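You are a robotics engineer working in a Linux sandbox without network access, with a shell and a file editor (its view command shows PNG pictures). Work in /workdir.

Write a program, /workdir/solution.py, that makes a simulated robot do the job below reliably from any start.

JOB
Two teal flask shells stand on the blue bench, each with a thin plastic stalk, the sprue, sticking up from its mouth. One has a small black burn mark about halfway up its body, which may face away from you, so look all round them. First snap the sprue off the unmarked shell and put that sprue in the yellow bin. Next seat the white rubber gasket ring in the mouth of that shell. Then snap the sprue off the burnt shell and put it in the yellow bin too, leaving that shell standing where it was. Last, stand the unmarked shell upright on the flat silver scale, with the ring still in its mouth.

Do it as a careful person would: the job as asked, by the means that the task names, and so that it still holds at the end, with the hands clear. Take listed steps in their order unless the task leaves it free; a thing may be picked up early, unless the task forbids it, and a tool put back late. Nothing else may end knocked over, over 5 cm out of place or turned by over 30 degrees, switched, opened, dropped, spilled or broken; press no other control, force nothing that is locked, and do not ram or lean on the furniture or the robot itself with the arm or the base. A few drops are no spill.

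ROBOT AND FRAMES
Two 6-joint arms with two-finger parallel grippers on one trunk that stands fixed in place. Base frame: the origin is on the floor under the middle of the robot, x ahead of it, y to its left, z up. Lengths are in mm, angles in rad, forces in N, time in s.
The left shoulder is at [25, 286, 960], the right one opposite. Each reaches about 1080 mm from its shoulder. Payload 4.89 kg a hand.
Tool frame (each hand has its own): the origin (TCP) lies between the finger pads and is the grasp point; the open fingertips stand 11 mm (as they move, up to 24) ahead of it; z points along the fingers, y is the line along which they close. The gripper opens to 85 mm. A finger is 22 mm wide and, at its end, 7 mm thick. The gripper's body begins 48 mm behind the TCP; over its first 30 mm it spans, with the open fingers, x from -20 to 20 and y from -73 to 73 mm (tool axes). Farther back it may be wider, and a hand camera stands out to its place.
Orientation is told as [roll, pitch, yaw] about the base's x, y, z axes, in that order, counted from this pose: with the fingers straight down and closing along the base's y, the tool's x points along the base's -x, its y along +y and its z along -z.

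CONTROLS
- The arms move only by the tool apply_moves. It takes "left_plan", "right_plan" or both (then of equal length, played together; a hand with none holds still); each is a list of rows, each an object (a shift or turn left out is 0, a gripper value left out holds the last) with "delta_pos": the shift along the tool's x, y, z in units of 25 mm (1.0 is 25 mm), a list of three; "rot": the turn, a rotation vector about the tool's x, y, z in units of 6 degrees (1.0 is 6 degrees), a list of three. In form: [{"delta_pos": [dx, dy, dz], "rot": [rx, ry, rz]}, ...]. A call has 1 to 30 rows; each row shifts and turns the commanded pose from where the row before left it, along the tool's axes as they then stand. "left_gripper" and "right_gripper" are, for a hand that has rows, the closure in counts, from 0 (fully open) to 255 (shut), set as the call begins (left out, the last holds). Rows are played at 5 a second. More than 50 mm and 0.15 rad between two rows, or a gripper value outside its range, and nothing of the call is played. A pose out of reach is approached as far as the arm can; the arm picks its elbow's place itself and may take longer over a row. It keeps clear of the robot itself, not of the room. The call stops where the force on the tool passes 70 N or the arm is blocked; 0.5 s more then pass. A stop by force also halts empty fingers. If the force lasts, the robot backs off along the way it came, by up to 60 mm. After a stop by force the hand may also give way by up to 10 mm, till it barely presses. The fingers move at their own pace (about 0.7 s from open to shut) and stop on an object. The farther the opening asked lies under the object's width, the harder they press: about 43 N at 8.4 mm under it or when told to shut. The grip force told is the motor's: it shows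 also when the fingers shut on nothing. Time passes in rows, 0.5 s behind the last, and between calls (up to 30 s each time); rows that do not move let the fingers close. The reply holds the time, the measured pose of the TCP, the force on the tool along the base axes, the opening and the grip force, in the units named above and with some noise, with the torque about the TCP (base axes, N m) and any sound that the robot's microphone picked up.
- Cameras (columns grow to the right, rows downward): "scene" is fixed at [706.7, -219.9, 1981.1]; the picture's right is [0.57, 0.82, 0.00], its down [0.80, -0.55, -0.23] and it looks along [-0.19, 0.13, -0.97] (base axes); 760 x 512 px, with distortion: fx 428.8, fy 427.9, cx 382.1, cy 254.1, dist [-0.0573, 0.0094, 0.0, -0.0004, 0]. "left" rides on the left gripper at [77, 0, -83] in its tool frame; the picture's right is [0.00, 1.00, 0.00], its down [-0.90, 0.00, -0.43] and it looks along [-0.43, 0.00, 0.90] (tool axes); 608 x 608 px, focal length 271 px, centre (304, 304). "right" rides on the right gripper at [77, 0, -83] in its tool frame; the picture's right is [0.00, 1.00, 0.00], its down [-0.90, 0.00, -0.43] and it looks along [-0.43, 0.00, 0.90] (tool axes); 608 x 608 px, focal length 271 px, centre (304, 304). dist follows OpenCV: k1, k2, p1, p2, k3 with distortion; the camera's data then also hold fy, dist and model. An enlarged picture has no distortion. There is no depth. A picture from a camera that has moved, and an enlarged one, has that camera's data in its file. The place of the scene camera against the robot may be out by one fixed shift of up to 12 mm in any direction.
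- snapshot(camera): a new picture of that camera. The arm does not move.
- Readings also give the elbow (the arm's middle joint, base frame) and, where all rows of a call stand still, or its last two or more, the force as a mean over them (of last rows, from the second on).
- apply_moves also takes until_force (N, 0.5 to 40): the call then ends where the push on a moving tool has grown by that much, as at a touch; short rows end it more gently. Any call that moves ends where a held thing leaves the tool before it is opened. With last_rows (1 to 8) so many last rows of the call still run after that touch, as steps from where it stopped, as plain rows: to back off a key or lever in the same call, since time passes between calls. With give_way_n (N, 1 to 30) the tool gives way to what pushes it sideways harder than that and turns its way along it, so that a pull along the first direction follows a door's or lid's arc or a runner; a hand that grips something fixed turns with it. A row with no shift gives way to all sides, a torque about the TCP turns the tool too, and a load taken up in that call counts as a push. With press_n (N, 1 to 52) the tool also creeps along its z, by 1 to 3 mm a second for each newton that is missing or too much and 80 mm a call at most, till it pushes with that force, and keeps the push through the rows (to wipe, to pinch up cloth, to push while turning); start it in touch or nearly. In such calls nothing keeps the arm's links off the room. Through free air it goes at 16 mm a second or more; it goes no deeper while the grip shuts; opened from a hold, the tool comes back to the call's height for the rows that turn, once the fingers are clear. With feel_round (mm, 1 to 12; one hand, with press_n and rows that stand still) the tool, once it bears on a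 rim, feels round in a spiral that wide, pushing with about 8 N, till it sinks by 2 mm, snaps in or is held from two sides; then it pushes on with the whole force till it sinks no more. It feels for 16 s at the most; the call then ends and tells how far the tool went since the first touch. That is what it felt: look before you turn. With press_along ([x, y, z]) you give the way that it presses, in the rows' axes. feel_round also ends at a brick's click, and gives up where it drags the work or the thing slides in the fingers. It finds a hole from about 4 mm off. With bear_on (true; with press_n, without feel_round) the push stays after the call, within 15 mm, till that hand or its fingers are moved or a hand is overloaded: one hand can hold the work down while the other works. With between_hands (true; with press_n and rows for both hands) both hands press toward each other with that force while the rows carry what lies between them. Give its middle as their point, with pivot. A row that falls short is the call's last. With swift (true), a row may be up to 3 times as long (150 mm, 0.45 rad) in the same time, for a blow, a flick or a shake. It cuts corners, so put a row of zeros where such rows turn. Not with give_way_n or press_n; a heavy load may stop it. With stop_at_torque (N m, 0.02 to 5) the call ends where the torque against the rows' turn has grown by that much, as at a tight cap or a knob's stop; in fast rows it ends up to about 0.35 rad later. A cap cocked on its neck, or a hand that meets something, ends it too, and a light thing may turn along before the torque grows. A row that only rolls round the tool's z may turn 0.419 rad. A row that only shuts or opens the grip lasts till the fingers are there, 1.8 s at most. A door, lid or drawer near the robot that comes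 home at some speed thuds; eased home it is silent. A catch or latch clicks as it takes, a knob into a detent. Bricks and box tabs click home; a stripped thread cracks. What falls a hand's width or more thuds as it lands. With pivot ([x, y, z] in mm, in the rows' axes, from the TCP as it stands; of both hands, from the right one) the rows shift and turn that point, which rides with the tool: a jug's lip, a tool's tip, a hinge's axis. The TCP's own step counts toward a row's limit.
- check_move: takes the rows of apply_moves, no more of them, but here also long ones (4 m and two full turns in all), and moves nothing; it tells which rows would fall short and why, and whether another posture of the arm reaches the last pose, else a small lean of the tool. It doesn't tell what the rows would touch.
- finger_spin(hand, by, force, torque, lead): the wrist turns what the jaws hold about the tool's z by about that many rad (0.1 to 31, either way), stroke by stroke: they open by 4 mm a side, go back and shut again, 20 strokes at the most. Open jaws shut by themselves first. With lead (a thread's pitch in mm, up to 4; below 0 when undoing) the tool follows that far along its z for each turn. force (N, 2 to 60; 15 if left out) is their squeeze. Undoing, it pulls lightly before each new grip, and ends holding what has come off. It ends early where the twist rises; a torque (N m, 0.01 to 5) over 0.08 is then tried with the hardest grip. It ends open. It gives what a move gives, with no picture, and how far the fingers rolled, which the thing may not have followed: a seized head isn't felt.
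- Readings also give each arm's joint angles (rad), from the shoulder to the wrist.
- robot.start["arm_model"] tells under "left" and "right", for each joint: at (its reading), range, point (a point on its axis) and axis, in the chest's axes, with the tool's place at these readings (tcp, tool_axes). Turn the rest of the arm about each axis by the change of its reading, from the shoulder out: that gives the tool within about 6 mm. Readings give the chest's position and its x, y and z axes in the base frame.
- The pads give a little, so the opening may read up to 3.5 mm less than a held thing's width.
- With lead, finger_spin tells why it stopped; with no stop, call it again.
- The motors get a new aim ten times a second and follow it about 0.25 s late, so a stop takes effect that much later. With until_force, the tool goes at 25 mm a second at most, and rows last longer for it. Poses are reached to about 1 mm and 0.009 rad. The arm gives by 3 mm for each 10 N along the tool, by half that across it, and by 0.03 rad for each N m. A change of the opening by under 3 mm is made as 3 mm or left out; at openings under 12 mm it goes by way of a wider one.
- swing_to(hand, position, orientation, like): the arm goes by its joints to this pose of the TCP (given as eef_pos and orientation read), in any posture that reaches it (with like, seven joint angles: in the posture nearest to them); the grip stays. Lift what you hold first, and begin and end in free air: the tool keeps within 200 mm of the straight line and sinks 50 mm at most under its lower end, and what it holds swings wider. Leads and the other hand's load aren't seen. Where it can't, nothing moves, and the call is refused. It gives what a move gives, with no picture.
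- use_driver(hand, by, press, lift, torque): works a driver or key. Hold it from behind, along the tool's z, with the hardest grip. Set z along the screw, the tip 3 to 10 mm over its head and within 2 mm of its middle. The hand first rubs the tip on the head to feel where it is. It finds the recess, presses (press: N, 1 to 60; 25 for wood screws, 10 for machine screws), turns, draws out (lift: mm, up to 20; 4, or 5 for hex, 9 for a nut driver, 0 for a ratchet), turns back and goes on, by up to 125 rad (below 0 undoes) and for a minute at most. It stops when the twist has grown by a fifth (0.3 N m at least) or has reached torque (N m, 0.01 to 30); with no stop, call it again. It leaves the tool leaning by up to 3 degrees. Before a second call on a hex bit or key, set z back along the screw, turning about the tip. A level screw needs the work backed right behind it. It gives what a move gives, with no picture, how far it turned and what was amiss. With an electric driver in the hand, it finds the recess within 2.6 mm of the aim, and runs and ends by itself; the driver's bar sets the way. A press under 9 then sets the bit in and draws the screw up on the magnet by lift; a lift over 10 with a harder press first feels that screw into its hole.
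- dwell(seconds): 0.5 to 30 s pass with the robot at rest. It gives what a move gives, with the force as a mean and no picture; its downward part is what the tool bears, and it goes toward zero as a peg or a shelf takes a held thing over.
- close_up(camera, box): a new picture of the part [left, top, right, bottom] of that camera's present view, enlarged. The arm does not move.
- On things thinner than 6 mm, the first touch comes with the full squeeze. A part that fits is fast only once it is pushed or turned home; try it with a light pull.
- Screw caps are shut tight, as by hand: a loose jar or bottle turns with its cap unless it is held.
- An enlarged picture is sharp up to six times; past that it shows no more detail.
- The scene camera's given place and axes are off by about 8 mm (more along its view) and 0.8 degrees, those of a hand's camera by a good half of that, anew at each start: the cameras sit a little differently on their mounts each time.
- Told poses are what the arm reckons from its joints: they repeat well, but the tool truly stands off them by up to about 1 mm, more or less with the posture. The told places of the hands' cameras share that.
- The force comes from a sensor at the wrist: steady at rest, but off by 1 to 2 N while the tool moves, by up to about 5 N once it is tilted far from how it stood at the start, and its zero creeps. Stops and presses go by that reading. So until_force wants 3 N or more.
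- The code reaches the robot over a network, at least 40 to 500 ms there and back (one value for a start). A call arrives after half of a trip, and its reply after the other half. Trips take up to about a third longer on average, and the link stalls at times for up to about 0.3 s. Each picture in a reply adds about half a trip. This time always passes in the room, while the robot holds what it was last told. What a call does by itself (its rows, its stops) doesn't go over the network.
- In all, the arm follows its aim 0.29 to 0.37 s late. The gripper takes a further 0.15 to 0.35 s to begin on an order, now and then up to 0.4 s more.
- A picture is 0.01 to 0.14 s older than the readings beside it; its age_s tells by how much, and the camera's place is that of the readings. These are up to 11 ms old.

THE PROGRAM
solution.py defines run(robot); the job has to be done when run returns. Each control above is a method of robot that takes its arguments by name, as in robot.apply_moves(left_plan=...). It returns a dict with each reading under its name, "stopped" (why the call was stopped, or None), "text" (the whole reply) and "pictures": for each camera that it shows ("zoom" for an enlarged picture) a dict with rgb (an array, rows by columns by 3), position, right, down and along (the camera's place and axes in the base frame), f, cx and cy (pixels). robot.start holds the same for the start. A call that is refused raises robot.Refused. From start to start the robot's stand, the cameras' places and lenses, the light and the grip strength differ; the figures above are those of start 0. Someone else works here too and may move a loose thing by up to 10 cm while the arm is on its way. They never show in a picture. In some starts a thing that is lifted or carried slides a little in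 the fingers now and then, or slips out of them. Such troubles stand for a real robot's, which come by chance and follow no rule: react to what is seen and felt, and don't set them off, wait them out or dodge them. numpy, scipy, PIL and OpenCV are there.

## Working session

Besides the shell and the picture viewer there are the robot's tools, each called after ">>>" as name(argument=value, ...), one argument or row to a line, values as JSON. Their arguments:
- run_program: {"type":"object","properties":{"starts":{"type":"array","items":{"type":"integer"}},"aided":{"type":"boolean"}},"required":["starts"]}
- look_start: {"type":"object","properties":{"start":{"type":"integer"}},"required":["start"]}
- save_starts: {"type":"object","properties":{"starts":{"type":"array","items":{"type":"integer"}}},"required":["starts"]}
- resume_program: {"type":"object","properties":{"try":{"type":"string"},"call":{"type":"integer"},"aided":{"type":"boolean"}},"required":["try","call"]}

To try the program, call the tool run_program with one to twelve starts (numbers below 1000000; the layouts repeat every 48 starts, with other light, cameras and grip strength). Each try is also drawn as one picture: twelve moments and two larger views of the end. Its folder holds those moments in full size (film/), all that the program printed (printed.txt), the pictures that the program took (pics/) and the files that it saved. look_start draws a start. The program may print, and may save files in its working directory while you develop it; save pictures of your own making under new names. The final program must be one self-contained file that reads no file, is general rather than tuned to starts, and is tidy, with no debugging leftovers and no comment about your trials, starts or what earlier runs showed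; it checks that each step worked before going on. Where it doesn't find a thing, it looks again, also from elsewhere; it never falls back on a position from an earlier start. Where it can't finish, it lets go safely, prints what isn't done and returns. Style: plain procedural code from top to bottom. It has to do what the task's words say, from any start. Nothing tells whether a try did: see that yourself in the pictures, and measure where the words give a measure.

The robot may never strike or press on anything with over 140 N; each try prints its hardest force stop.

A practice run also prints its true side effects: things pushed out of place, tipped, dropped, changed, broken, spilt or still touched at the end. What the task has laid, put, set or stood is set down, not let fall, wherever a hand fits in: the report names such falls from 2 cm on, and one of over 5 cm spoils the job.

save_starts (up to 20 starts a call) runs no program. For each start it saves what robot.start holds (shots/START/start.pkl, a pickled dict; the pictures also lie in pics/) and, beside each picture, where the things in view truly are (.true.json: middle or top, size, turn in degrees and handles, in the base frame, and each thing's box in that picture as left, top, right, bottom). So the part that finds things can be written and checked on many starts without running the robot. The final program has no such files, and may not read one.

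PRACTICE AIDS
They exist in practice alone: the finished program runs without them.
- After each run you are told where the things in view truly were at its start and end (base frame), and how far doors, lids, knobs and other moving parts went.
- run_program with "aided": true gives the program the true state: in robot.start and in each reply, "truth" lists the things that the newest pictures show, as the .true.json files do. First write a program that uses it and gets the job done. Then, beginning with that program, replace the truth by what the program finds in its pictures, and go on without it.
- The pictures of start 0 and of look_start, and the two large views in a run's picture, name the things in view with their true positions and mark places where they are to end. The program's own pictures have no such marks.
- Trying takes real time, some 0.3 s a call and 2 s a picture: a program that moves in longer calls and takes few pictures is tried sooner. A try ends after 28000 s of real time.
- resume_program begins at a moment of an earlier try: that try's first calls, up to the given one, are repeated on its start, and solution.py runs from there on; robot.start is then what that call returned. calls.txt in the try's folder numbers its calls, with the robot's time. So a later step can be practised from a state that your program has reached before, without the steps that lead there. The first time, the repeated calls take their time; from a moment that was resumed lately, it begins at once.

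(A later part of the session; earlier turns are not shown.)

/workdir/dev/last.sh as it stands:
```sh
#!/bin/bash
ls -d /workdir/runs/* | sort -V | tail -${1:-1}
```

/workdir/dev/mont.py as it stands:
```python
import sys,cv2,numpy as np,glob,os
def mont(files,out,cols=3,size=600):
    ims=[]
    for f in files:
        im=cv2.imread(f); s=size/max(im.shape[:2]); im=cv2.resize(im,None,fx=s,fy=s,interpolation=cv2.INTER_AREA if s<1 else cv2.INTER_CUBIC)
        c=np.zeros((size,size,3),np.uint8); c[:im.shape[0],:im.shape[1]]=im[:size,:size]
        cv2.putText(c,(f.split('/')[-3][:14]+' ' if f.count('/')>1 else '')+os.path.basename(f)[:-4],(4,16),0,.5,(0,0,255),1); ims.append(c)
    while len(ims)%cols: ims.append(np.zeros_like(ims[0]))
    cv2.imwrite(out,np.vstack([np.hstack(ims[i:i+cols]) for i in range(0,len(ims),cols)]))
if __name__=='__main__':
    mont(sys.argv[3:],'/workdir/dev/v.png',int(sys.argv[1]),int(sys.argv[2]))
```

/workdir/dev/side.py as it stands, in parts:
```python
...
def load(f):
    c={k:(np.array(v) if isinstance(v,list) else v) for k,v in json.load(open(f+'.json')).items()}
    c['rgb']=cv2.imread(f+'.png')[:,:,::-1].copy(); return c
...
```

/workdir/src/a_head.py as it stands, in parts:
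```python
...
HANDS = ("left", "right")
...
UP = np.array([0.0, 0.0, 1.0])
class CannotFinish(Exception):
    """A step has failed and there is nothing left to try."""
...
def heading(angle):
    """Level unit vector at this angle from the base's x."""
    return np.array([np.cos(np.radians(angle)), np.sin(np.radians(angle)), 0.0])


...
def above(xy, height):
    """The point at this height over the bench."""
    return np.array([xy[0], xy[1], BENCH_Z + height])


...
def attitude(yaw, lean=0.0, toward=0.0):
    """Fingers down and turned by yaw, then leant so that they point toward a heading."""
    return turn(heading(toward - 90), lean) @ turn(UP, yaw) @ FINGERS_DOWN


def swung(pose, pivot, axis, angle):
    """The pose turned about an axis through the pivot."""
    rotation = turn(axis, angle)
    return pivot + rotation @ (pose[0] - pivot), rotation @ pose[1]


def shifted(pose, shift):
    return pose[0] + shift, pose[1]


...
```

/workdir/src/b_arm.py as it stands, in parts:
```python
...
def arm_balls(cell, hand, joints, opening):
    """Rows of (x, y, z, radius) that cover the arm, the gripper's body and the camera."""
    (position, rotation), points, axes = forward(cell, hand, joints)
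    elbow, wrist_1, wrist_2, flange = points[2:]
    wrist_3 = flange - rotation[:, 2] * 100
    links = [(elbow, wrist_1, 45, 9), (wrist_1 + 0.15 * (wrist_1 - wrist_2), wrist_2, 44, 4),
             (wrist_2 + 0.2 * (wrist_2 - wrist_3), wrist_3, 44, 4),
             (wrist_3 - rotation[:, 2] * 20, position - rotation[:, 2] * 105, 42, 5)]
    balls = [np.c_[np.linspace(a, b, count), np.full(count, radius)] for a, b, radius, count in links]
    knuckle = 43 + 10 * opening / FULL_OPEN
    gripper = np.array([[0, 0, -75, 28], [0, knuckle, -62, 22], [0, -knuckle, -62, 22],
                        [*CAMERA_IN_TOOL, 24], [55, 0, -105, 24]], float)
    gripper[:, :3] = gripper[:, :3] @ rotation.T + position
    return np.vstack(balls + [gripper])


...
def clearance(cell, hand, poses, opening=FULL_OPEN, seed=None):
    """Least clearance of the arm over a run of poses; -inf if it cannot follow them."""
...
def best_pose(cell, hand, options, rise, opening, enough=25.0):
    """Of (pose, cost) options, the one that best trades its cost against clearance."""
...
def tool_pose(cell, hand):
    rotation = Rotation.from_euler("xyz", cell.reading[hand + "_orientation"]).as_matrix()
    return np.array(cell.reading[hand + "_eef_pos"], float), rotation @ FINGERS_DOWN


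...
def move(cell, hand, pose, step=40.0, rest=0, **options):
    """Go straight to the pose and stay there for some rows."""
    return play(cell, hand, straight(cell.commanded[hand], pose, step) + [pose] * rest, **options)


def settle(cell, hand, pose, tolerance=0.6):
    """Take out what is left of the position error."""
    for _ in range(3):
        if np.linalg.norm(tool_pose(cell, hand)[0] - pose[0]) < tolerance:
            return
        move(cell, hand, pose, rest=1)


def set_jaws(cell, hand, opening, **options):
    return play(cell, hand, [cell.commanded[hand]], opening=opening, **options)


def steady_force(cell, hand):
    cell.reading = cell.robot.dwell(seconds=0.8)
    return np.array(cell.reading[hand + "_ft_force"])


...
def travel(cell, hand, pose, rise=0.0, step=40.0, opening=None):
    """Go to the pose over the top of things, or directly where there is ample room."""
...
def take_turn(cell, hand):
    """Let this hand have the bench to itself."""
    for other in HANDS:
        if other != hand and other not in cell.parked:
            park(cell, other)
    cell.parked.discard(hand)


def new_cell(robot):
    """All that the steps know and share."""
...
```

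```bash
cd /workdir; cat > dev/t1.py <<'EOF'
import pickle,time
exec(open('/workdir/src/a_head.py').read());exec(open('/workdir/src/b_arm.py').read())
np.set_printoptions(suppress=True,precision=2,linewidth=200)
st=pickle.load(open('/workdir/shots/0/start.pkl','rb'))
cell=new_cell(SimpleNamespace(start=st))
for dx,dy in ((0,0),(50,100)):
    cell.shells=[SimpleNamespace(xy=np.array([585.+dx,y+dy]),spout=90,has_sprue=True) for y in (150,-350)]
    cell.bin=SimpleNamespace(xy=np.array([580.+dx,-100+dy]),yaw=90)
    for hand in HANDS:
        t=time.time();res=[]
        for along,across,yaw,lean,toward in itertools.product((-60,-30,0,30,60),(0,15,30),(0,180,45,-45,135,-135,90,-90),(0,10,20,30,40),(-90,-60,-30,0,30,60,90)):
            if lean==0 and toward: continue
            R=attitude(yaw,lean,toward); foot=above(cell.bin.xy+[across,along],4)
            pose=(foot-R[:,2]*66,R)
            res.append((round(clearance(cell,hand,[pose],15),1),along,across,yaw,lean,toward))
        res.sort(reverse=True);print(dx,dy,hand,round(time.time()-t,1))
        for L in (0,10,20,30,40): print('   ',[tuple(int(v) for v in r) for r in res if r[4]==L][:4])
EOF
python3 dev/t1.py
```

```text
0 0 left 7.9Traceback (most recent call last):
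  File "/workdir/dev/t1.py", line 17, in <module>
    for L in (0,10,20,30,40): print('   ',[tuple(int(v) for v in r) for r in res if r[4]==L][:4])
                                           ~~~~~^^^^^^^^^^^^^^^^^^^
  File "/workdir/dev/t1.py", line 17, in <genexpr>
    for L in (0,10,20,30,40): print('   ',[tuple(int(v) for v in r) for r in res if r[4]==L][:4])
                                                 ~~~^^^
OverflowError: cannot convert float infinity to integer
```

```bash
cd /workdir; sed -i 's/if r\[4\]==L\]/if r[4]==L and r[0]>-99]/' dev/t1.py; python3 dev/t1.py
```

```text
0 0 left 8.3
    [(-3, -60, 0, 90, 0, 0), (-3, -60, 0, -90, 0, 0), (-3, -60, 15, 45, 0, 0), (-3, -60, 15, -45, 0, 0)]
    [(3, 0, 30, 180, 10, 90), (3, 0, 30, 0, 10, 90), (3, -30, 0, -45, 10, 90), (3, -30, 0, -135, 10, 90)]
    [(12, 0, 0, -135, 20, 90), (12, 0, 0, -45, 20, 90), (9, 30, 30, 180, 20, 90), (5, 0, 0, 180, 20, 60)]
    [(11, 60, 0, -45, 30, 90), (11, 60, 0, -135, 30, 90), (9, 30, 30, -135, 30, 60), (4, 30, 15, 180, 30, 60)]
    [(0, 60, 30, -135, 40, 60), (0, 30, 30, -135, 40, 60), (-2, 60, 30, 180, 40, 60), (-2, 30, 30, 180, 40, 60)]
0 0 right 10.3
    [(4, 30, 0, 135, 0, 0), (4, 30, 0, 45, 0, 0), (4, 30, 0, -45, 0, 0), (4, 30, 0, -135, 0, 0)]
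    [(15, 0, 0, 180, 10, -30), (12, 0, 0, 135, 10, -90), (12, 0, 0, 45, 10, -90), (12, 0, 30, 180, 10, -90)]
    [(18, 0, 30, 180, 20, -30), (18, -30, 30, 180, 20, -30), (12, 0, 30, 180, 20, 0), (12, -60, 0, 135, 20, -90)]
    [(9, -60, 30, 135, 30, -60), (4, 30, 15, 180, 30, 60), (4, -30, 15, 180, 30, -60), (4, -60, 15, 180, 30, -60)]
    [(0, 60, 30, 135, 40, 60), (0, -60, 30, -135, 40, -60), (0, 60, 30, -135, 40, 60), (0, -30, 30, 135, 40, -60)]
50 100 left 8.6
    [(-2, -30, 0, 180, 0, 0), (-2, -30, 0, 135, 0, 0), (-2, -30, 0, 45, 0, 0), (-2, -30, 0, 0, 0, 0)]
    [(7, -30, 0, 180, 10, 0), (6, -30, 0, 0, 10, 0), (3, -30, 0, -135, 10, 90), (3, -30, 0, -45, 10, 90)]
    [(14, 0, 30, 180, 20, 30), (12, 0, 0, -135, 20, 90), (12, 0, 0, -45, 20, 90), (11, -30, 30, 180, 20, 0)]
    [(9, 30, 30, -135, 30, 60), (6, 60, 0, -135, 30, 90), (6, 60, 0, -45, 30, 90), (4, 60, 15, 180, 30, 60)]
    [(0, 60, 30, -135, 40, 60), (0, 30, 30, -135, 40, 60), (0, -30, 30, 135, 40, -60), (-2, 60, 30, 180, 40, 60)]
50 100 right 9.6
    [(0, 60, 0, 90, 0, 0), (-2, 30, 0, 180, 0, 0), (-2, 30, 0, 135, 0, 0), (-2, 30, 0, 90, 0, 0)]
    [(12, 0, 0, 135, 10, -90), (12, 0, 30, 180, 10, -90), (12, 0, 0, 45, 10, -90), (8, 0, 15, 180, 10, -60)]
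    [(18, 0, 30, 180, 20, -30), (11, -30, 0, 180, 20, -60), (11, 30, 30, 180, 20, 0), (8, -30, 30, 180, 20, -60)]
    [(9, -60, 30, 135, 30, -60), (4, -30, 15, 180, 30, -60), (4, -60, 15, 180, 30, -60), (3, -60, 30, 180, 30, -60)]
    [(0, -30, 30, 135, 40, -60), (0, -60, 30, 135, 40, -60), (0, 30, 30, -135, 40, 60), (-2, -30, 30, 180, 40, -60)]
```

```bash
cd /workdir; python3 - <<'EOF'
import re
s=open('src/b_arm.py').read()
s=s.replace("""                        [*CAMERA_IN_TOOL, 24], [55, 0, -105, 24]], float)""","""                        [0, knuckle - 12, -38, 20], [0, 12 - knuckle, -38, 20],
                        [*CAMERA_IN_TOOL, 24], [55, 0, -105, 24]], float)""")
open('src/b_arm.py','w').write(s)
EOF
sed -i 's/R\[:,2\]\*66/R[:,2]*80/; s/(0,10,20,30,40)/(0,10,20)/g; s/(0,15,30),(0,180/(-15,0,15,30),(0,180/' dev/t1.py; python3 dev/t1.py
```

```text
0 0 left 5.2
    [(7, -60, 0, 90, 0, 0), (7, -60, 0, -90, 0, 0), (4, -60, 15, 45, 0, 0), (4, -60, 15, -45, 0, 0)]
    [(16, 0, -15, 0, 10, 90), (16, 0, 15, 180, 10, 90), (15, 0, -15, 180, 10, 90), (15, 0, 30, 180, 10, 90)]
    [(14, 30, 30, 180, 20, 90), (14, 0, 30, -45, 20, 60), (13, 30, 30, 0, 20, 90), (12, 30, 15, 180, 20, 90)]
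0 0 right 6.5
    [(17, 30, -15, 180, 0, 0), (17, 30, -15, 0, 0, 0), (12, 30, 0, 180, 0, 0), (12, 30, 0, 135, 0, 0)]
    [(22, 0, 15, 180, 10, -60), (22, 0, 0, 180, 10, -60), (21, 0, 0, 180, 10, -30), (20, 0, 30, 180, 10, -60)]
    [(23, -30, 30, 180, 20, -30), (21, -30, 30, 180, 20, -60), (21, -30, 15, 180, 20, -60), (20, 0, 30, 180, 20, 0)]
50 100 left 6.1
    [(7, -60, 0, 90, 0, 0), (7, -60, 0, -90, 0, 0), (7, -30, -15, 180, 0, 0), (7, -30, -15, 0, 0, 0)]
    [(18, 0, -15, 180, 10, 60), (18, 0, -15, 0, 10, 60), (16, 0, -15, 0, 10, 90), (15, 0, -15, 180, 10, 90)]
    [(18, 30, 0, 180, 20, 60), (18, 0, 30, 180, 20, 30), (15, 60, 0, 180, 20, 60), (14, 30, 15, 180, 20, 30)]
50 100 right 6.8
    [(7, 60, 0, 90, 0, 0), (7, 30, -15, 180, 0, 0), (7, 30, -15, 0, 0, 0), (6, 30, -15, 135, 0, 0)]
    [(21, 0, 0, 180, 10, -60), (19, 0, 15, 180, 10, -90), (19, 0, -15, 0, 10, -90), (18, 0, -15, 0, 10, -60)]
    [(21, -30, 30, 180, 20, -60), (21, -30, 15, 180, 20, -60), (18, -30, 0, 180, 20, -60), (18, 0, 30, 180, 20, -30)]
```

```bash
cd /workdir; cat > dev/dbg.py <<'EOF'

def show(cell,h,tag=''):
    S=cell.reading
    print(f'{tag:10s}',h[0],'t',S['t'],S[h+'_eef_pos'],S[h+'_orientation'],'F',S[h+'_ft_force'],'T',S[h+'_wrist_torque'],'w',S[h+'_gripper_width'],S[h+'_grip_force'],
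      [l[:60] for l in S['text'].split('\n') if not l.startswith(('left_','right_','left joints','right joints','chest','t:'))] or '')
def tr(r,names=('untri','sprue','gasket r')):
    print('   ',[(t['name'][:5],t.get('centre'),t.get('yaw'),t.get('tilt'),t.get('corners') if t['name'].startswith('gasket r') else t.get('foot_top_z')) for t in r.get('truth',[]) if t['name'].startswith(names)])
def tget(r,name): return [t for t in r['truth'] if t['name'].startswith(name)]
def zoomat(cell,h,c,P,half):
    d=np.array(P,float)-c['position'];z=d@c['along']
    u,v=c['cx']+c['f']*(d@c['right'])/z,c['cy']+c['f']*(d@c['down'])/z
    return cell.robot.close_up(camera=h,box=[int(u-half),int(v-half),int(u+half),int(v+half)])
EOF
cat > dev/e6.py <<'EOF'
def run(robot):
    cell=new_cell(robot); st=robot.start
    A=SimpleNamespace(xy=np.array(tget(st,'untri')[0]['centre'][:2])+[0,24],spout=90,has_sprue=True)
    B=SimpleNamespace(xy=np.array(tget(st,'flask')[0]['centre'][:2])+[0,24],spout=90,has_sprue=True)
    cell.shells=[A,B]; cell.bin=SimpleNamespace(xy=np.array(tget(st,'sample')[0]['centre'][:2]),yaw=90)
    ring=np.array(tget(st,'gasket r')[0]['centre'][:2]); scale=np.array(tget(st,'bench sc')[0]['centre'][:2])
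    def snap(h,S,yaw):
        take_turn(cell,h)
        g=(above(S.xy,420),attitude(yaw))
        travel(cell,h,shifted(g,40*UP),opening=30); settle(cell,h,shifted(g,40*UP))
        move(cell,h,g,step=20); set_jaws(cell,h,0); f0=steady_force(cell,h); show(cell,h,'grip')
        p=shifted(cell.commanded[h],-4*UP); move(cell,h,p,rest=2,in_touch=True); show(cell,h,'press')
        for a in (1,2,3,4,6,8):
            t,_=move(cell,h,swung(p,above(S.xy,340),heading(90),a),rest=2,in_touch=True); show(cell,h,f'bend{a}')
            if 'pop' in t: break
        else: raise CannotFinish('no pop')
        move(cell,h,shifted(g,12*UP),rest=2); show(cell,h,'lift'); tr(robot.snapshot(camera=h))
        S.has_sprue=False
        opts=[]
        for along,across,yaw,lean,toward in itertools.product((-30,0,30),(-15,0,15),(0,180),(0,10,20),(-90,-60,-30,30,60,90)):
            if lean==0 and toward!=90: continue
            R=attitude(yaw,lean,toward); opts.append(((above(cell.bin.xy+[across,along],4)-R[:,2]*78,R),lean*.2+abs(across)*.1+abs(along)*.03+yaw*.01))
        pose=best_pose(cell,h,opts,130,15); print('bin pose',pose,clearance(cell,h,[pose],15))
        travel(cell,h,shifted(pose,130*UP),step=30); robot.snapshot(camera=h)
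        move(cell,h,shifted(pose,22*UP),step=25); settle(cell,h,shifted(pose,22*UP)); show(cell,h,'in bin')
        move(cell,h,shifted(pose,-12*UP),step=3,until_force=3); show(cell,h,'touch'); tr(robot.snapshot(camera=h),('sprue','sample'))
        set_jaws(cell,h,22); show(cell,h,'open');  move(cell,h,shifted(pose,130*UP),step=25); show(cell,h,'out'); tr(robot.snapshot(camera=h),('sprue','sample'))
    snap('left',A,90)
    h='left'
    g=(above(ring,25),attitude(90))
    print('ring clearance',clearance(cell,h,[g],30))
    travel(cell,h,shifted(g,30*UP),opening=22); settle(cell,h,shifted(g,30*UP))
    move(cell,h,g,step=10); settle(cell,h,g); show(cell,h,'in ring')
    for w in (34,38):
        set_jaws(cell,h,w); r=robot.snapshot(camera=h); tr(r,('gasket r',)); zoomat(cell,h,r['pictures'][h],above(ring,3),110)
    m=(above(A.xy,347+21),attitude(90))
    travel(cell,h,shifted(m,35*UP),step=25); settle(cell,h,shifted(m,35*UP)); r=robot.snapshot(camera=h); tr(r); zoomat(cell,h,r['pictures'][h],above(A.xy,375),110)
    move(cell,h,shifted(m,-10*UP),step=2,until_force=4); show(cell,h,'touch'); r=robot.snapshot(camera=h); tr(r)
    p=cell.commanded[h]
    for d in (3,6,10):
        move(cell,h,shifted(p,-d*UP),rest=2,in_touch=True); show(cell,h,f'push{d}')
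    r=robot.snapshot(camera=h); tr(r)
    move(cell,h,tool_pose(cell,h),rest=1); set_jaws(cell,h,24); move(cell,h,shifted(m,20*UP)); show(cell,h,'up'); r=robot.snapshot(camera=h); tr(r); zoomat(cell,h,r['pictures'][h],above(A.xy,355),110)
    set_jaws(cell,h,44)
    move(cell,h,shifted(m,-10*UP),step=2,until_force=4); show(cell,h,'touch')
    p=cell.commanded[h]
    for d in (4,8,12,16):
        move(cell,h,shifted(p,-d*UP),rest=2,in_touch=True); show(cell,h,f'push{d}')
    move(cell,h,shifted(m,50*UP)); r=robot.snapshot(camera=h); tr(r)
    move(cell,h,(above(A.xy+[0,77],460),attitude(90))); r=robot.snapshot(camera=h); tr(r); zoomat(cell,h,r['pictures'][h],above(A.xy,347),80)
EOF
cat src/a_head.py src/b_arm.py dev/dbg.py dev/e6.py > solution.py
```

```text
(no output)
```

>>> run_program(
  starts=[0],
  aided=true,
)

```text
start 0: the program crashed; ended at 23 s after 12 calls; force stops 0; side effects: shell/sprue is still touched; picture: runs/009_start0/film.png
truly, at the start (base frame, mm): untrimmed flask shell middle [585.0, 126.0, 903.0], turned -90.0 degrees; sprue middle [585.0, 150.0, 1102.0], turned -90.0 degrees; sample bin middle [580.0, -100.0, 782.0], turned 0.0 degrees; gasket ring middle [650.0, 350.0, 723.0]; shell top [585.0, 150.0, 1067.0], turned -90.0 degrees; flask shell with a black burn mark middle [585.0, -374.0, 903.0], turned -90.0 degrees; sprue middle [585.0, -350.0, 1102.0], turned -90.0 degrees; bench scale middle [840.0, -240.0, 729.0], turned -90.0 degrees
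truly, at the end (base frame, mm): untrimmed flask shell middle [589.0, 125.0, 904.0], turned -90.0 degrees; sprue middle [594.0, 149.0, 1103.0], turned -90.0 degrees; sample bin middle [580.0, -100.0, 782.0], turned 0.0 degrees; gasket ring middle [650.0, 350.0, 723.0]; shell top [592.0, 149.0, 1069.0], turned -90.0 degrees; flask shell with a black burn mark middle [585.0, -374.0, 903.0], turned -90.0 degrees; sprue middle [585.0, -350.0, 1102.0], turned -90.0 degrees; bench scale middle [840.0, -240.0, 729.0], turned -90.0 degrees
grip       l t 12.2 [584.8, 150.8, 1140.2] [0.002, 0.005, 1.576] F [-0.2, -0.7, -0.5] T [0.08, -0.04, 0.01] w 6.8 42.1 
press      l t 13.7 [584.7, 150.8, 1140.1] [0.0, 0.005, 1.576] F [-1.0, -0.2, 8.4] T [0.1, -0.02, 0.0] w 6.8 41.7 
bend1      l t 15.2 [585.1, 150.5, 1140.0] [0.012, 0.002, 1.576] F [-1.3, 0.8, 7.7] T [0.03, -0.21, -0.01] w 6.8 42.1 
bend2      l t 16.6 [587.0, 150.5, 1140.2] [0.023, 0.002, 1.573] F [-1.3, 0.3, 7.7] T [-0.11, -0.27, -0.04] w 6.8 41.9 
bend3      l t 18.1 [588.7, 150.7, 1140.5] [0.038, 0.004, 1.572] F [-1.3, -0.4, 8.4] T [0.01, -0.55, -0.02] w 6.8 41.5 
bend4      l t 19.6 [590.1, 150.0, 1140.6] [0.049, 0.002, 1.573] F [-1.1, 0.4, 8.6] T [0.02, -0.61, 0.01] w 7.3 41.5 
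bend6      l t 21.1 [592.7, 150.2, 1141.0] [0.077, 0.002, 1.573] F [-0.8, 0.7, 9.3] T [-0.17, -0.87, -0.01] w 7.7 41.8 
bend8      l t 22.5 [596.2, 150.0, 1141.2] [0.11, 0.002, 1.572] F [-0.8, 1.5, 11.9] T [-0.15, -0.98, 0.02] w 7.9 43.0 
Traceback (most recent call last):
  File "solution.py", line 389, in run
    snap('left',A,90)
    ~~~~^^^^^^^^^^^^^
  File "solution.py", line 377, in snap
    else: raise CannotFinish('no pop')
          ^^^^^^^^^^^^^^^^^^^^^^^^^^^^
<run_path>.CannotFinish: no pop
```

```bash
cd /workdir; D=$(dev/last.sh); head -32 $D/printed.txt | cut -c1-260; python3 dev/mont.py 3 420 $(ls $D/pics/*zoom.png) $(ls $D/pics/*left.png | sed -n 4p)
```

```text
grip       l t 12.2 [584.8, 150.8, 1140.2] [0.002, 0.005, 1.576] F [-0.2, -0.7, -0.5] T [0.08, -0.04, 0.01] w 6.8 42.1 
press      l t 13.7 [584.7, 150.8, 1140.1] [0.0, 0.005, 1.576] F [-1.0, -0.2, 8.4] T [0.1, -0.02, 0.0] w 6.8 41.7 
bend1      l t 15.2 [585.1, 150.5, 1140.0] [0.012, 0.002, 1.576] F [-1.3, 0.8, 7.7] T [0.03, -0.21, -0.01] w 6.8 42.1 
bend2      l t 16.6 [587.0, 150.5, 1140.2] [0.023, 0.002, 1.573] F [-1.3, 0.3, 7.7] T [-0.11, -0.27, -0.04] w 6.8 41.9 
bend3      l t 18.1 [588.7, 150.7, 1140.5] [0.038, 0.004, 1.572] F [-1.3, -0.4, 8.4] T [0.01, -0.55, -0.02] w 6.8 41.5 
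bend4      l t 19.6 [590.1, 150.0, 1140.6] [0.049, 0.002, 1.573] F [-1.1, 0.4, 8.6] T [0.02, -0.61, 0.01] w 7.3 41.5 
bend6      l t 21.1 [592.7, 150.2, 1141.0] [0.077, 0.002, 1.573] F [-0.8, 0.7, 9.3] T [-0.17, -0.87, -0.01] w 7.7 41.8 
bend8      l t 22.5 [596.2, 150.0, 1141.2] [0.11, 0.002, 1.572] F [-0.8, 1.5, 11.9] T [-0.15, -0.98, 0.02] w 7.9 43.0 
Traceback (most recent call last):
  File "solution.py", line 389, in run
    snap('left',A,90)
    ~~~~^^^^^^^^^^^^^
  File "solution.py", line 377, in snap
    else: raise CannotFinish('no pop')
          ^^^^^^^^^^^^^^^^^^^^^^^^^^^^
<run_path>.CannotFinish: no popls: cannot access '/workdir/runs/009_start0/pics/*zoom.png': No such file or directory
Traceback (most recent call last):
  File "/workdir/dev/mont.py", line 11, in <module>
    mont(sys.argv[3:],'/workdir/dev/v.png',int(sys.argv[1]),int(sys.argv[2]))
    ~~~~^^^^^^^^^^^^^^^^^^^^^^^^^^^^^^^^^^^^^^^^^^^^^^^^^^^^^^^^^^^^^^^^^^^^^
  File "/workdir/dev/mont.py", line 9, in mont
    cv2.imwrite(out,np.vstack([np.hstack(ims[i:i+cols]) for i in range(0,len(ims),cols)]))
                    ~~~~~~~~~^^^^^^^^^^^^^^^^^^^^^^^^^^^^^^^^^^^^^^^^^^^^^^^^^^^^^^^^^^^^
ValueError: need at least one array to concatenate
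```

View /workdir/dev/v.png

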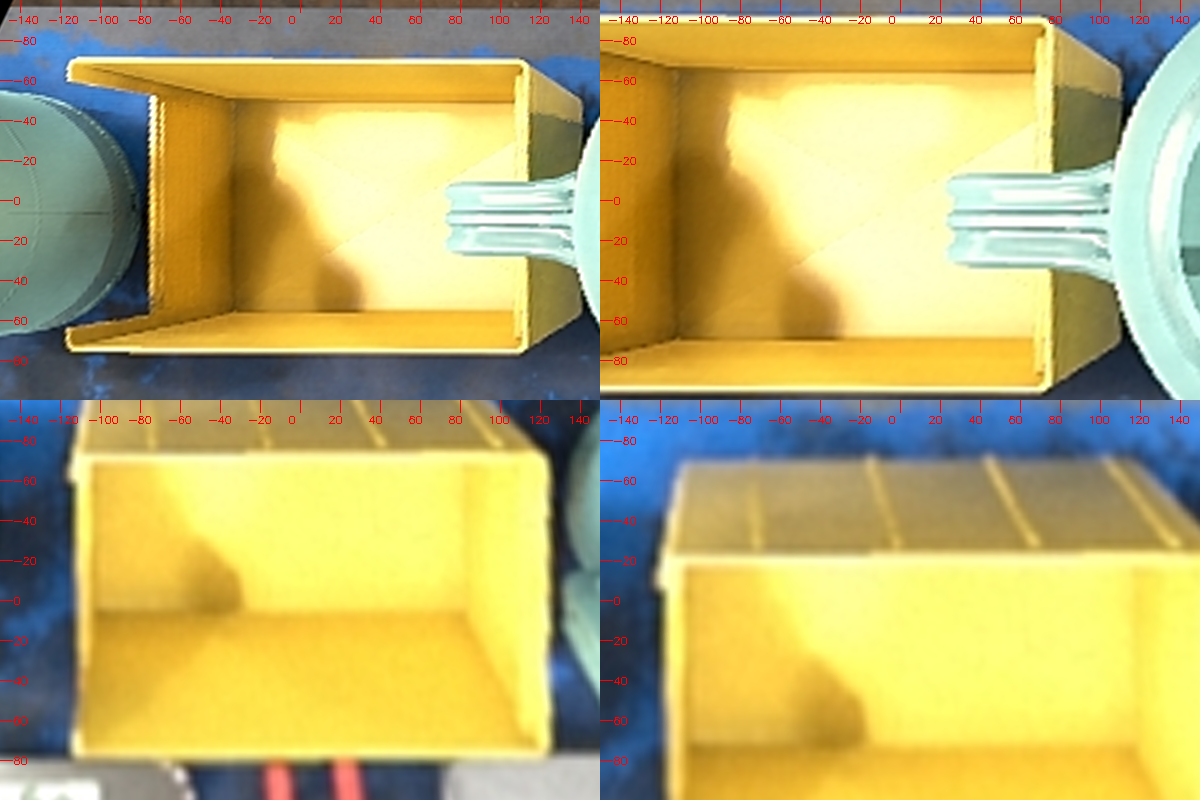

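```bash
cd /workdir; cat > dev/e7.py <<'EOF'
def run(robot):
    cell=new_cell(robot); st=robot.start
    A=SimpleNamespace(xy=np.array(tget(st,'untri')[0]['centre'][:2])+[0,24],spout=90,has_sprue=True)
    B=SimpleNamespace(xy=np.array(tget(st,'flask')[0]['centre'][:2])+[0,24],spout=90,has_sprue=True)
    cell.shells=[A,B]
    def snap(h,S,yaw,axis,press,height):
        cell.parked=set(HANDS)
        g=(above(S.xy,height),attitude(yaw))
        travel(cell,h,shifted(g,60*UP),opening=30); settle(cell,h,shifted(g,60*UP))
        move(cell,h,g,step=20); set_jaws(cell,h,0); f0=steady_force(cell,h); show(cell,h,'grip')
        p=shifted(cell.commanded[h],-press*UP)
        for a in (1,2,3,4,5,6,8,10,13):
            t,_=move(cell,h,swung(p,above(S.xy,344-press),heading(axis),a),rest=2,in_touch=True); show(cell,h,f'bend{a}')
            if 'pop' in t: break
        tr(robot.snapshot(camera=h),('untri','flask','sprue'))
    snap('left',A,90,90,0,400)
    snap('right',B,0,0,0,400)
EOF
cat src/a_head.py src/b_arm.py dev/dbg.py dev/e7.py > solution.py
```

```text
(no output)
```

>>> run_program(
  starts=[0],
  aided=true,
)

```text
start 0: the program ran to its end; ended at 40 s after 24 calls; force stops 0; side effects: shell/sprue is still touched; shell/sprue is still touched; picture: runs/010_start0/film.png
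truly, at the start (base frame, mm): untrimmed flask shell middle [585.0, 126.0, 903.0], turned -90.0 degrees; sprue middle [585.0, 150.0, 1102.0], turned -90.0 degrees; sample bin middle [580.0, -100.0, 782.0], turned 0.0 degrees; gasket ring middle [650.0, 350.0, 723.0]; shell top [585.0, 150.0, 1067.0], turned -90.0 degrees; flask shell with a black burn mark middle [585.0, -374.0, 903.0], turned -90.0 degrees; sprue middle [585.0, -350.0, 1102.0], turned -90.0 degrees; bench scale middle [840.0, -240.0, 729.0], turned -90.0 degrees
truly, at the end (base frame, mm): untrimmed flask shell middle [583.0, 125.0, 906.0], turned -89.0 degrees; sprue middle [596.0, 150.0, 1105.0], turned -89.0 degrees; sample bin middle [580.0, -100.0, 782.0], turned 0.0 degrees; gasket ring middle [650.0, 350.0, 723.0]; shell top [592.0, 149.0, 1071.0], turned -89.0 degrees; flask shell with a black burn mark middle [585.0, -372.0, 903.0], turned -90.0 degrees; sprue middle [585.0, -352.0, 1104.0], turned -90.0 degrees; bench scale middle [840.0, -240.0, 729.0], turned -90.0 degrees; bench scale tare button middle [754.0, -295.0, 739.0], slid to -0.0 (shut 0.0, open 2.0)
truly, parts that move: bench scale tare button slides from 0 (shut) to 2 (open) mm: -0 at the start, -0 to -0 on the way, -0 at the end
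grip       l t 9.6 [584.5, 149.6, 1120.4] [0.0, 0.0, 1.571] F [0.1, -0.3, 0.4] T [0.06, -0.04, 0.01] w 6.8 41.6 
bend1      l t 11.0 [585.7, 149.5, 1120.6] [0.012, 0.0, 1.571] F [-0.5, 0.4, -0.4] T [0.05, -0.34, 0.02] w 6.8 41.4 
bend2      l t 12.5 [587.1, 149.8, 1120.9] [0.022, 0.0, 1.571] F [-1.5, 0.0, 3.0] T [0.04, -0.58, -0.01] w 6.8 41.9 
bend3      l t 14.0 [588.4, 149.9, 1121.2] [0.035, 0.0, 1.571] F [-0.7, -0.1, 2.5] T [0.03, -0.83, -0.01] w 6.8 41.6 
bend4      l t 15.5 [589.1, 149.6, 1120.7] [0.058, 0.0, 1.57] F [-0.3, 0.3, 0.3] T [0.03, -0.39, -0.01] w 6.8 42.2 
bend5      l t 17.0 [590.3, 149.8, 1120.9] [0.07, 0.0, 1.571] F [0.3, -0.3, 2.0] T [0.01, -0.6, -0.03] w 6.8 41.9 
bend6      l t 18.5 [591.0, 149.6, 1121.1] [0.078, 0.0, 1.571] F [0.5, 1.0, 2.1] T [-0.15, -0.81, 0.01] w 6.8 42.3 
bend8      l t 20.0 [593.2, 149.6, 1121.8] [0.103, 0.002, 1.572] F [0.9, 0.9, 3.3] T [0.02, -1.13, 0.0] w 7.3 42.9 
bend10     l t 21.4 [596.2, 149.2, 1122.4] [0.132, 0.0, 1.575] F [0.7, 0.4, 5.4] T [-0.06, -1.56, 0.0] w 7.7 42.8 
bend13     l t 22.9 [598.9, 149.4, 1123.3] [0.173, 0.002, 1.574] F [1.3, 1.0, 7.4] T [-0.04, -1.7, 0.01] w 8.4 42.4 
    [('untri', [584.0, 125.0, 906.0], -89.0, 3, [720.0, 1092.0]), ('sprue', [596.0, 149.0, 1105.0], -89.0, 7, [1065.0, 1144.0]), ('flask', [585.0, -374.0, 903.0], -90.0, 0, [720.0, 1085.0]), ('sprue', [585.0, -350.0, 1102.0], -90.0, 0, [1062.0, 1141.0])]
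grip       r t 34.0 [585.1, -349.8, 1119.6] [0.002, -0.002, -0.002] F [0.2, 0.3, 1.0] T [0.02, 0.07, 0.01] w 6.8 41.4 
bend1      r t 35.5 [585.0, -350.6, 1119.6] [0.009, 0.0, -0.002] F [0.3, 0.0, 0.8] T [-0.21, -0.01, 0.03] w 6.8 41.6 
bend2      r t 36.9 [585.2, -352.3, 1119.9] [0.021, 0.002, 0.0] F [-0.1, -0.2, 0.7] T [-0.48, -0.12, 0.01] w 6.8 41.5 
bend3      r t 38.4 [585.1, -352.8, 1120.3] [0.037, -0.002, 0.0] F [-0.3, -0.5, 1.6] T [-0.67, -0.02, -0.02] w 6.8 41.8 
bend4      r t 39.9 [585.5, -353.2, 1121.7] [0.066, -0.002, 0.0] F [0.0, 1.1, 5.1] T [-0.04, 0.01, -0.01] w 6.8 42.1 ['heard: pop']
    [('untri', [583.0, 125.0, 906.0], -89.0, 3, [720.0, 1093.0]), ('sprue', [596.0, 150.0, 1105.0], -89.0, 7, [1065.0, 1144.0]), ('flask', [585.0, -372.0, 903.0], -90.0, 0, [720.0, 1086.0]), ('sprue', [585.0, -352.0, 1104.0], -90.0, 4, [1063.0, 1145.0])]
```

```bash
cd /workdir; D=$(dev/last.sh); head -11 $D/printed.txt | cut -c1-260
```

```text
grip       l t 9.6 [584.5, 149.6, 1120.4] [0.0, 0.0, 1.571] F [0.1, -0.3, 0.4] T [0.06, -0.04, 0.01] w 6.8 41.6 
bend1      l t 11.0 [585.7, 149.5, 1120.6] [0.012, 0.0, 1.571] F [-0.5, 0.4, -0.4] T [0.05, -0.34, 0.02] w 6.8 41.4 
bend2      l t 12.5 [587.1, 149.8, 1120.9] [0.022, 0.0, 1.571] F [-1.5, 0.0, 3.0] T [0.04, -0.58, -0.01] w 6.8 41.9 
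bend3      l t 14.0 [588.4, 149.9, 1121.2] [0.035, 0.0, 1.571] F [-0.7, -0.1, 2.5] T [0.03, -0.83, -0.01] w 6.8 41.6 
bend4      l t 15.5 [589.1, 149.6, 1120.7] [0.058, 0.0, 1.57] F [-0.3, 0.3, 0.3] T [0.03, -0.39, -0.01] w 6.8 42.2 
bend5      l t 17.0 [590.3, 149.8, 1120.9] [0.07, 0.0, 1.571] F [0.3, -0.3, 2.0] T [0.01, -0.6, -0.03] w 6.8 41.9 
bend6      l t 18.5 [591.0, 149.6, 1121.1] [0.078, 0.0, 1.571] F [0.5, 1.0, 2.1] T [-0.15, -0.81, 0.01] w 6.8 42.3 
bend8      l t 20.0 [593.2, 149.6, 1121.8] [0.103, 0.002, 1.572] F [0.9, 0.9, 3.3] T [0.02, -1.13, 0.0] w 7.3 42.9 
bend10     l t 21.4 [596.2, 149.2, 1122.4] [0.132, 0.0, 1.575] F [0.7, 0.4, 5.4] T [-0.06, -1.56, 0.0] w 7.7 42.8 
bend13     l t 22.9 [598.9, 149.4, 1123.3] [0.173, 0.002, 1.574] F [1.3, 1.0, 7.4] T [-0.04, -1.7, 0.01] w 8.4 42.4 
    [('untri', [584.0, 125.0, 906.0], -89.0, 3, [720.0, 1092.0]), ('sprue', [596.0, 149.0, 1105.0], -89.0, 7, [1065.0, 1144.0]), ('flask', [585.0, -374.0, 903.0], -90.0, 0, [720.0, 1085.0]), ('sprue', [585.0, -350.0, 1102.0], -90.0, 0, [1062.0, 1141.0])]
```

```bash
cd /workdir; cat >> dev/dbg.py <<'EOF'
def which_start(st):
    import pickle,glob
    for f in glob.glob('/workdir/shots/*/start.pkl'):
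        s=pickle.load(open(f,'rb'))
        if np.allclose(s['left_eef_pos']+s['right_eef_pos'],list(st['left_eef_pos'])+list(st['right_eef_pos']),atol=.8): return int(f.split('/')[-2])
def brief(cell,tag,f0):
    S=cell.reading
    print(f'{tag:9s}',S['left_eef_pos'],S['left_orientation'],'F',np.round(np.array(S['left_ft_force'])-f0[0],1).tolist(),'T',np.round(np.array(S['left_wrist_torque'])-f0[1],2).tolist(),'w',S['left_gripper_width'],'POP' if 'pop' in S['text'] else '')
EOF
cat > dev/e8.py <<'EOF'
def run(robot):
    cell=new_cell(robot); st=robot.start
    n=which_start(st)
    A=SimpleNamespace(xy=np.array(tget(st,'untri')[0]['centre'][:2])+[0,24],spout=90,has_sprue=True)
    B=SimpleNamespace(xy=np.array(tget(st,'flask')[0]['centre'][:2])+[0,24],spout=90,has_sprue=True)
    cell.shells=[A,B]
    h='left'; g=(above(A.xy,402),attitude(90,15,-90))
    travel(cell,h,(above(A.xy+[0,80],520),g[1]),opening=30)
    hold=(above(A.xy-[0,118],258),attitude(90,22,90))
    travel(cell,'right',shifted(hold,-70*hold[1][:,2]),opening=55); move(cell,'right',hold,step=20); settle(cell,'right',hold); set_jaws(cell,'right',0); show(cell,'right','hold')
    move(cell,h,shifted(g,60*UP)); settle(cell,h,shifted(g,60*UP))
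    move(cell,h,g,step=20); settle(cell,h,g); set_jaws(cell,h,0); f0=steady_force(cell,h),np.array(cell.reading['left_wrist_torque']); show(cell,h,'grip')
    p=cell.commanded[h]; piv=above(A.xy,344)
    kind={0:'pull',5:'bend+x',10:'bend-x',15:'twist',20:'bend-y',25:'shear'}[n]; print(kind)
    for a in (1,2,3,4,5,6,8,10,13,16):
        q={'pull':shifted(p,a*1.5*UP),'bend+x':swung(p,piv,heading(90),a*.7),'bend-x':swung(p,piv,heading(90),-a*.7),'twist':swung(p,piv,UP,a*2),'bend-y':swung(p,piv,heading(0),a*.7),'shear':shifted(p,a*.7*heading(90))}[kind]
        t,_=move(cell,h,q,rest=3,in_touch=True); brief(cell,f'{a}',f0)
        if 'pop' in t: break
    tr(robot.snapshot(camera=h),('untri','sprue'))
EOF
cat src/a_head.py src/b_arm.py dev/dbg.py dev/e8.py > solution.py
```

```text
(no output)
```

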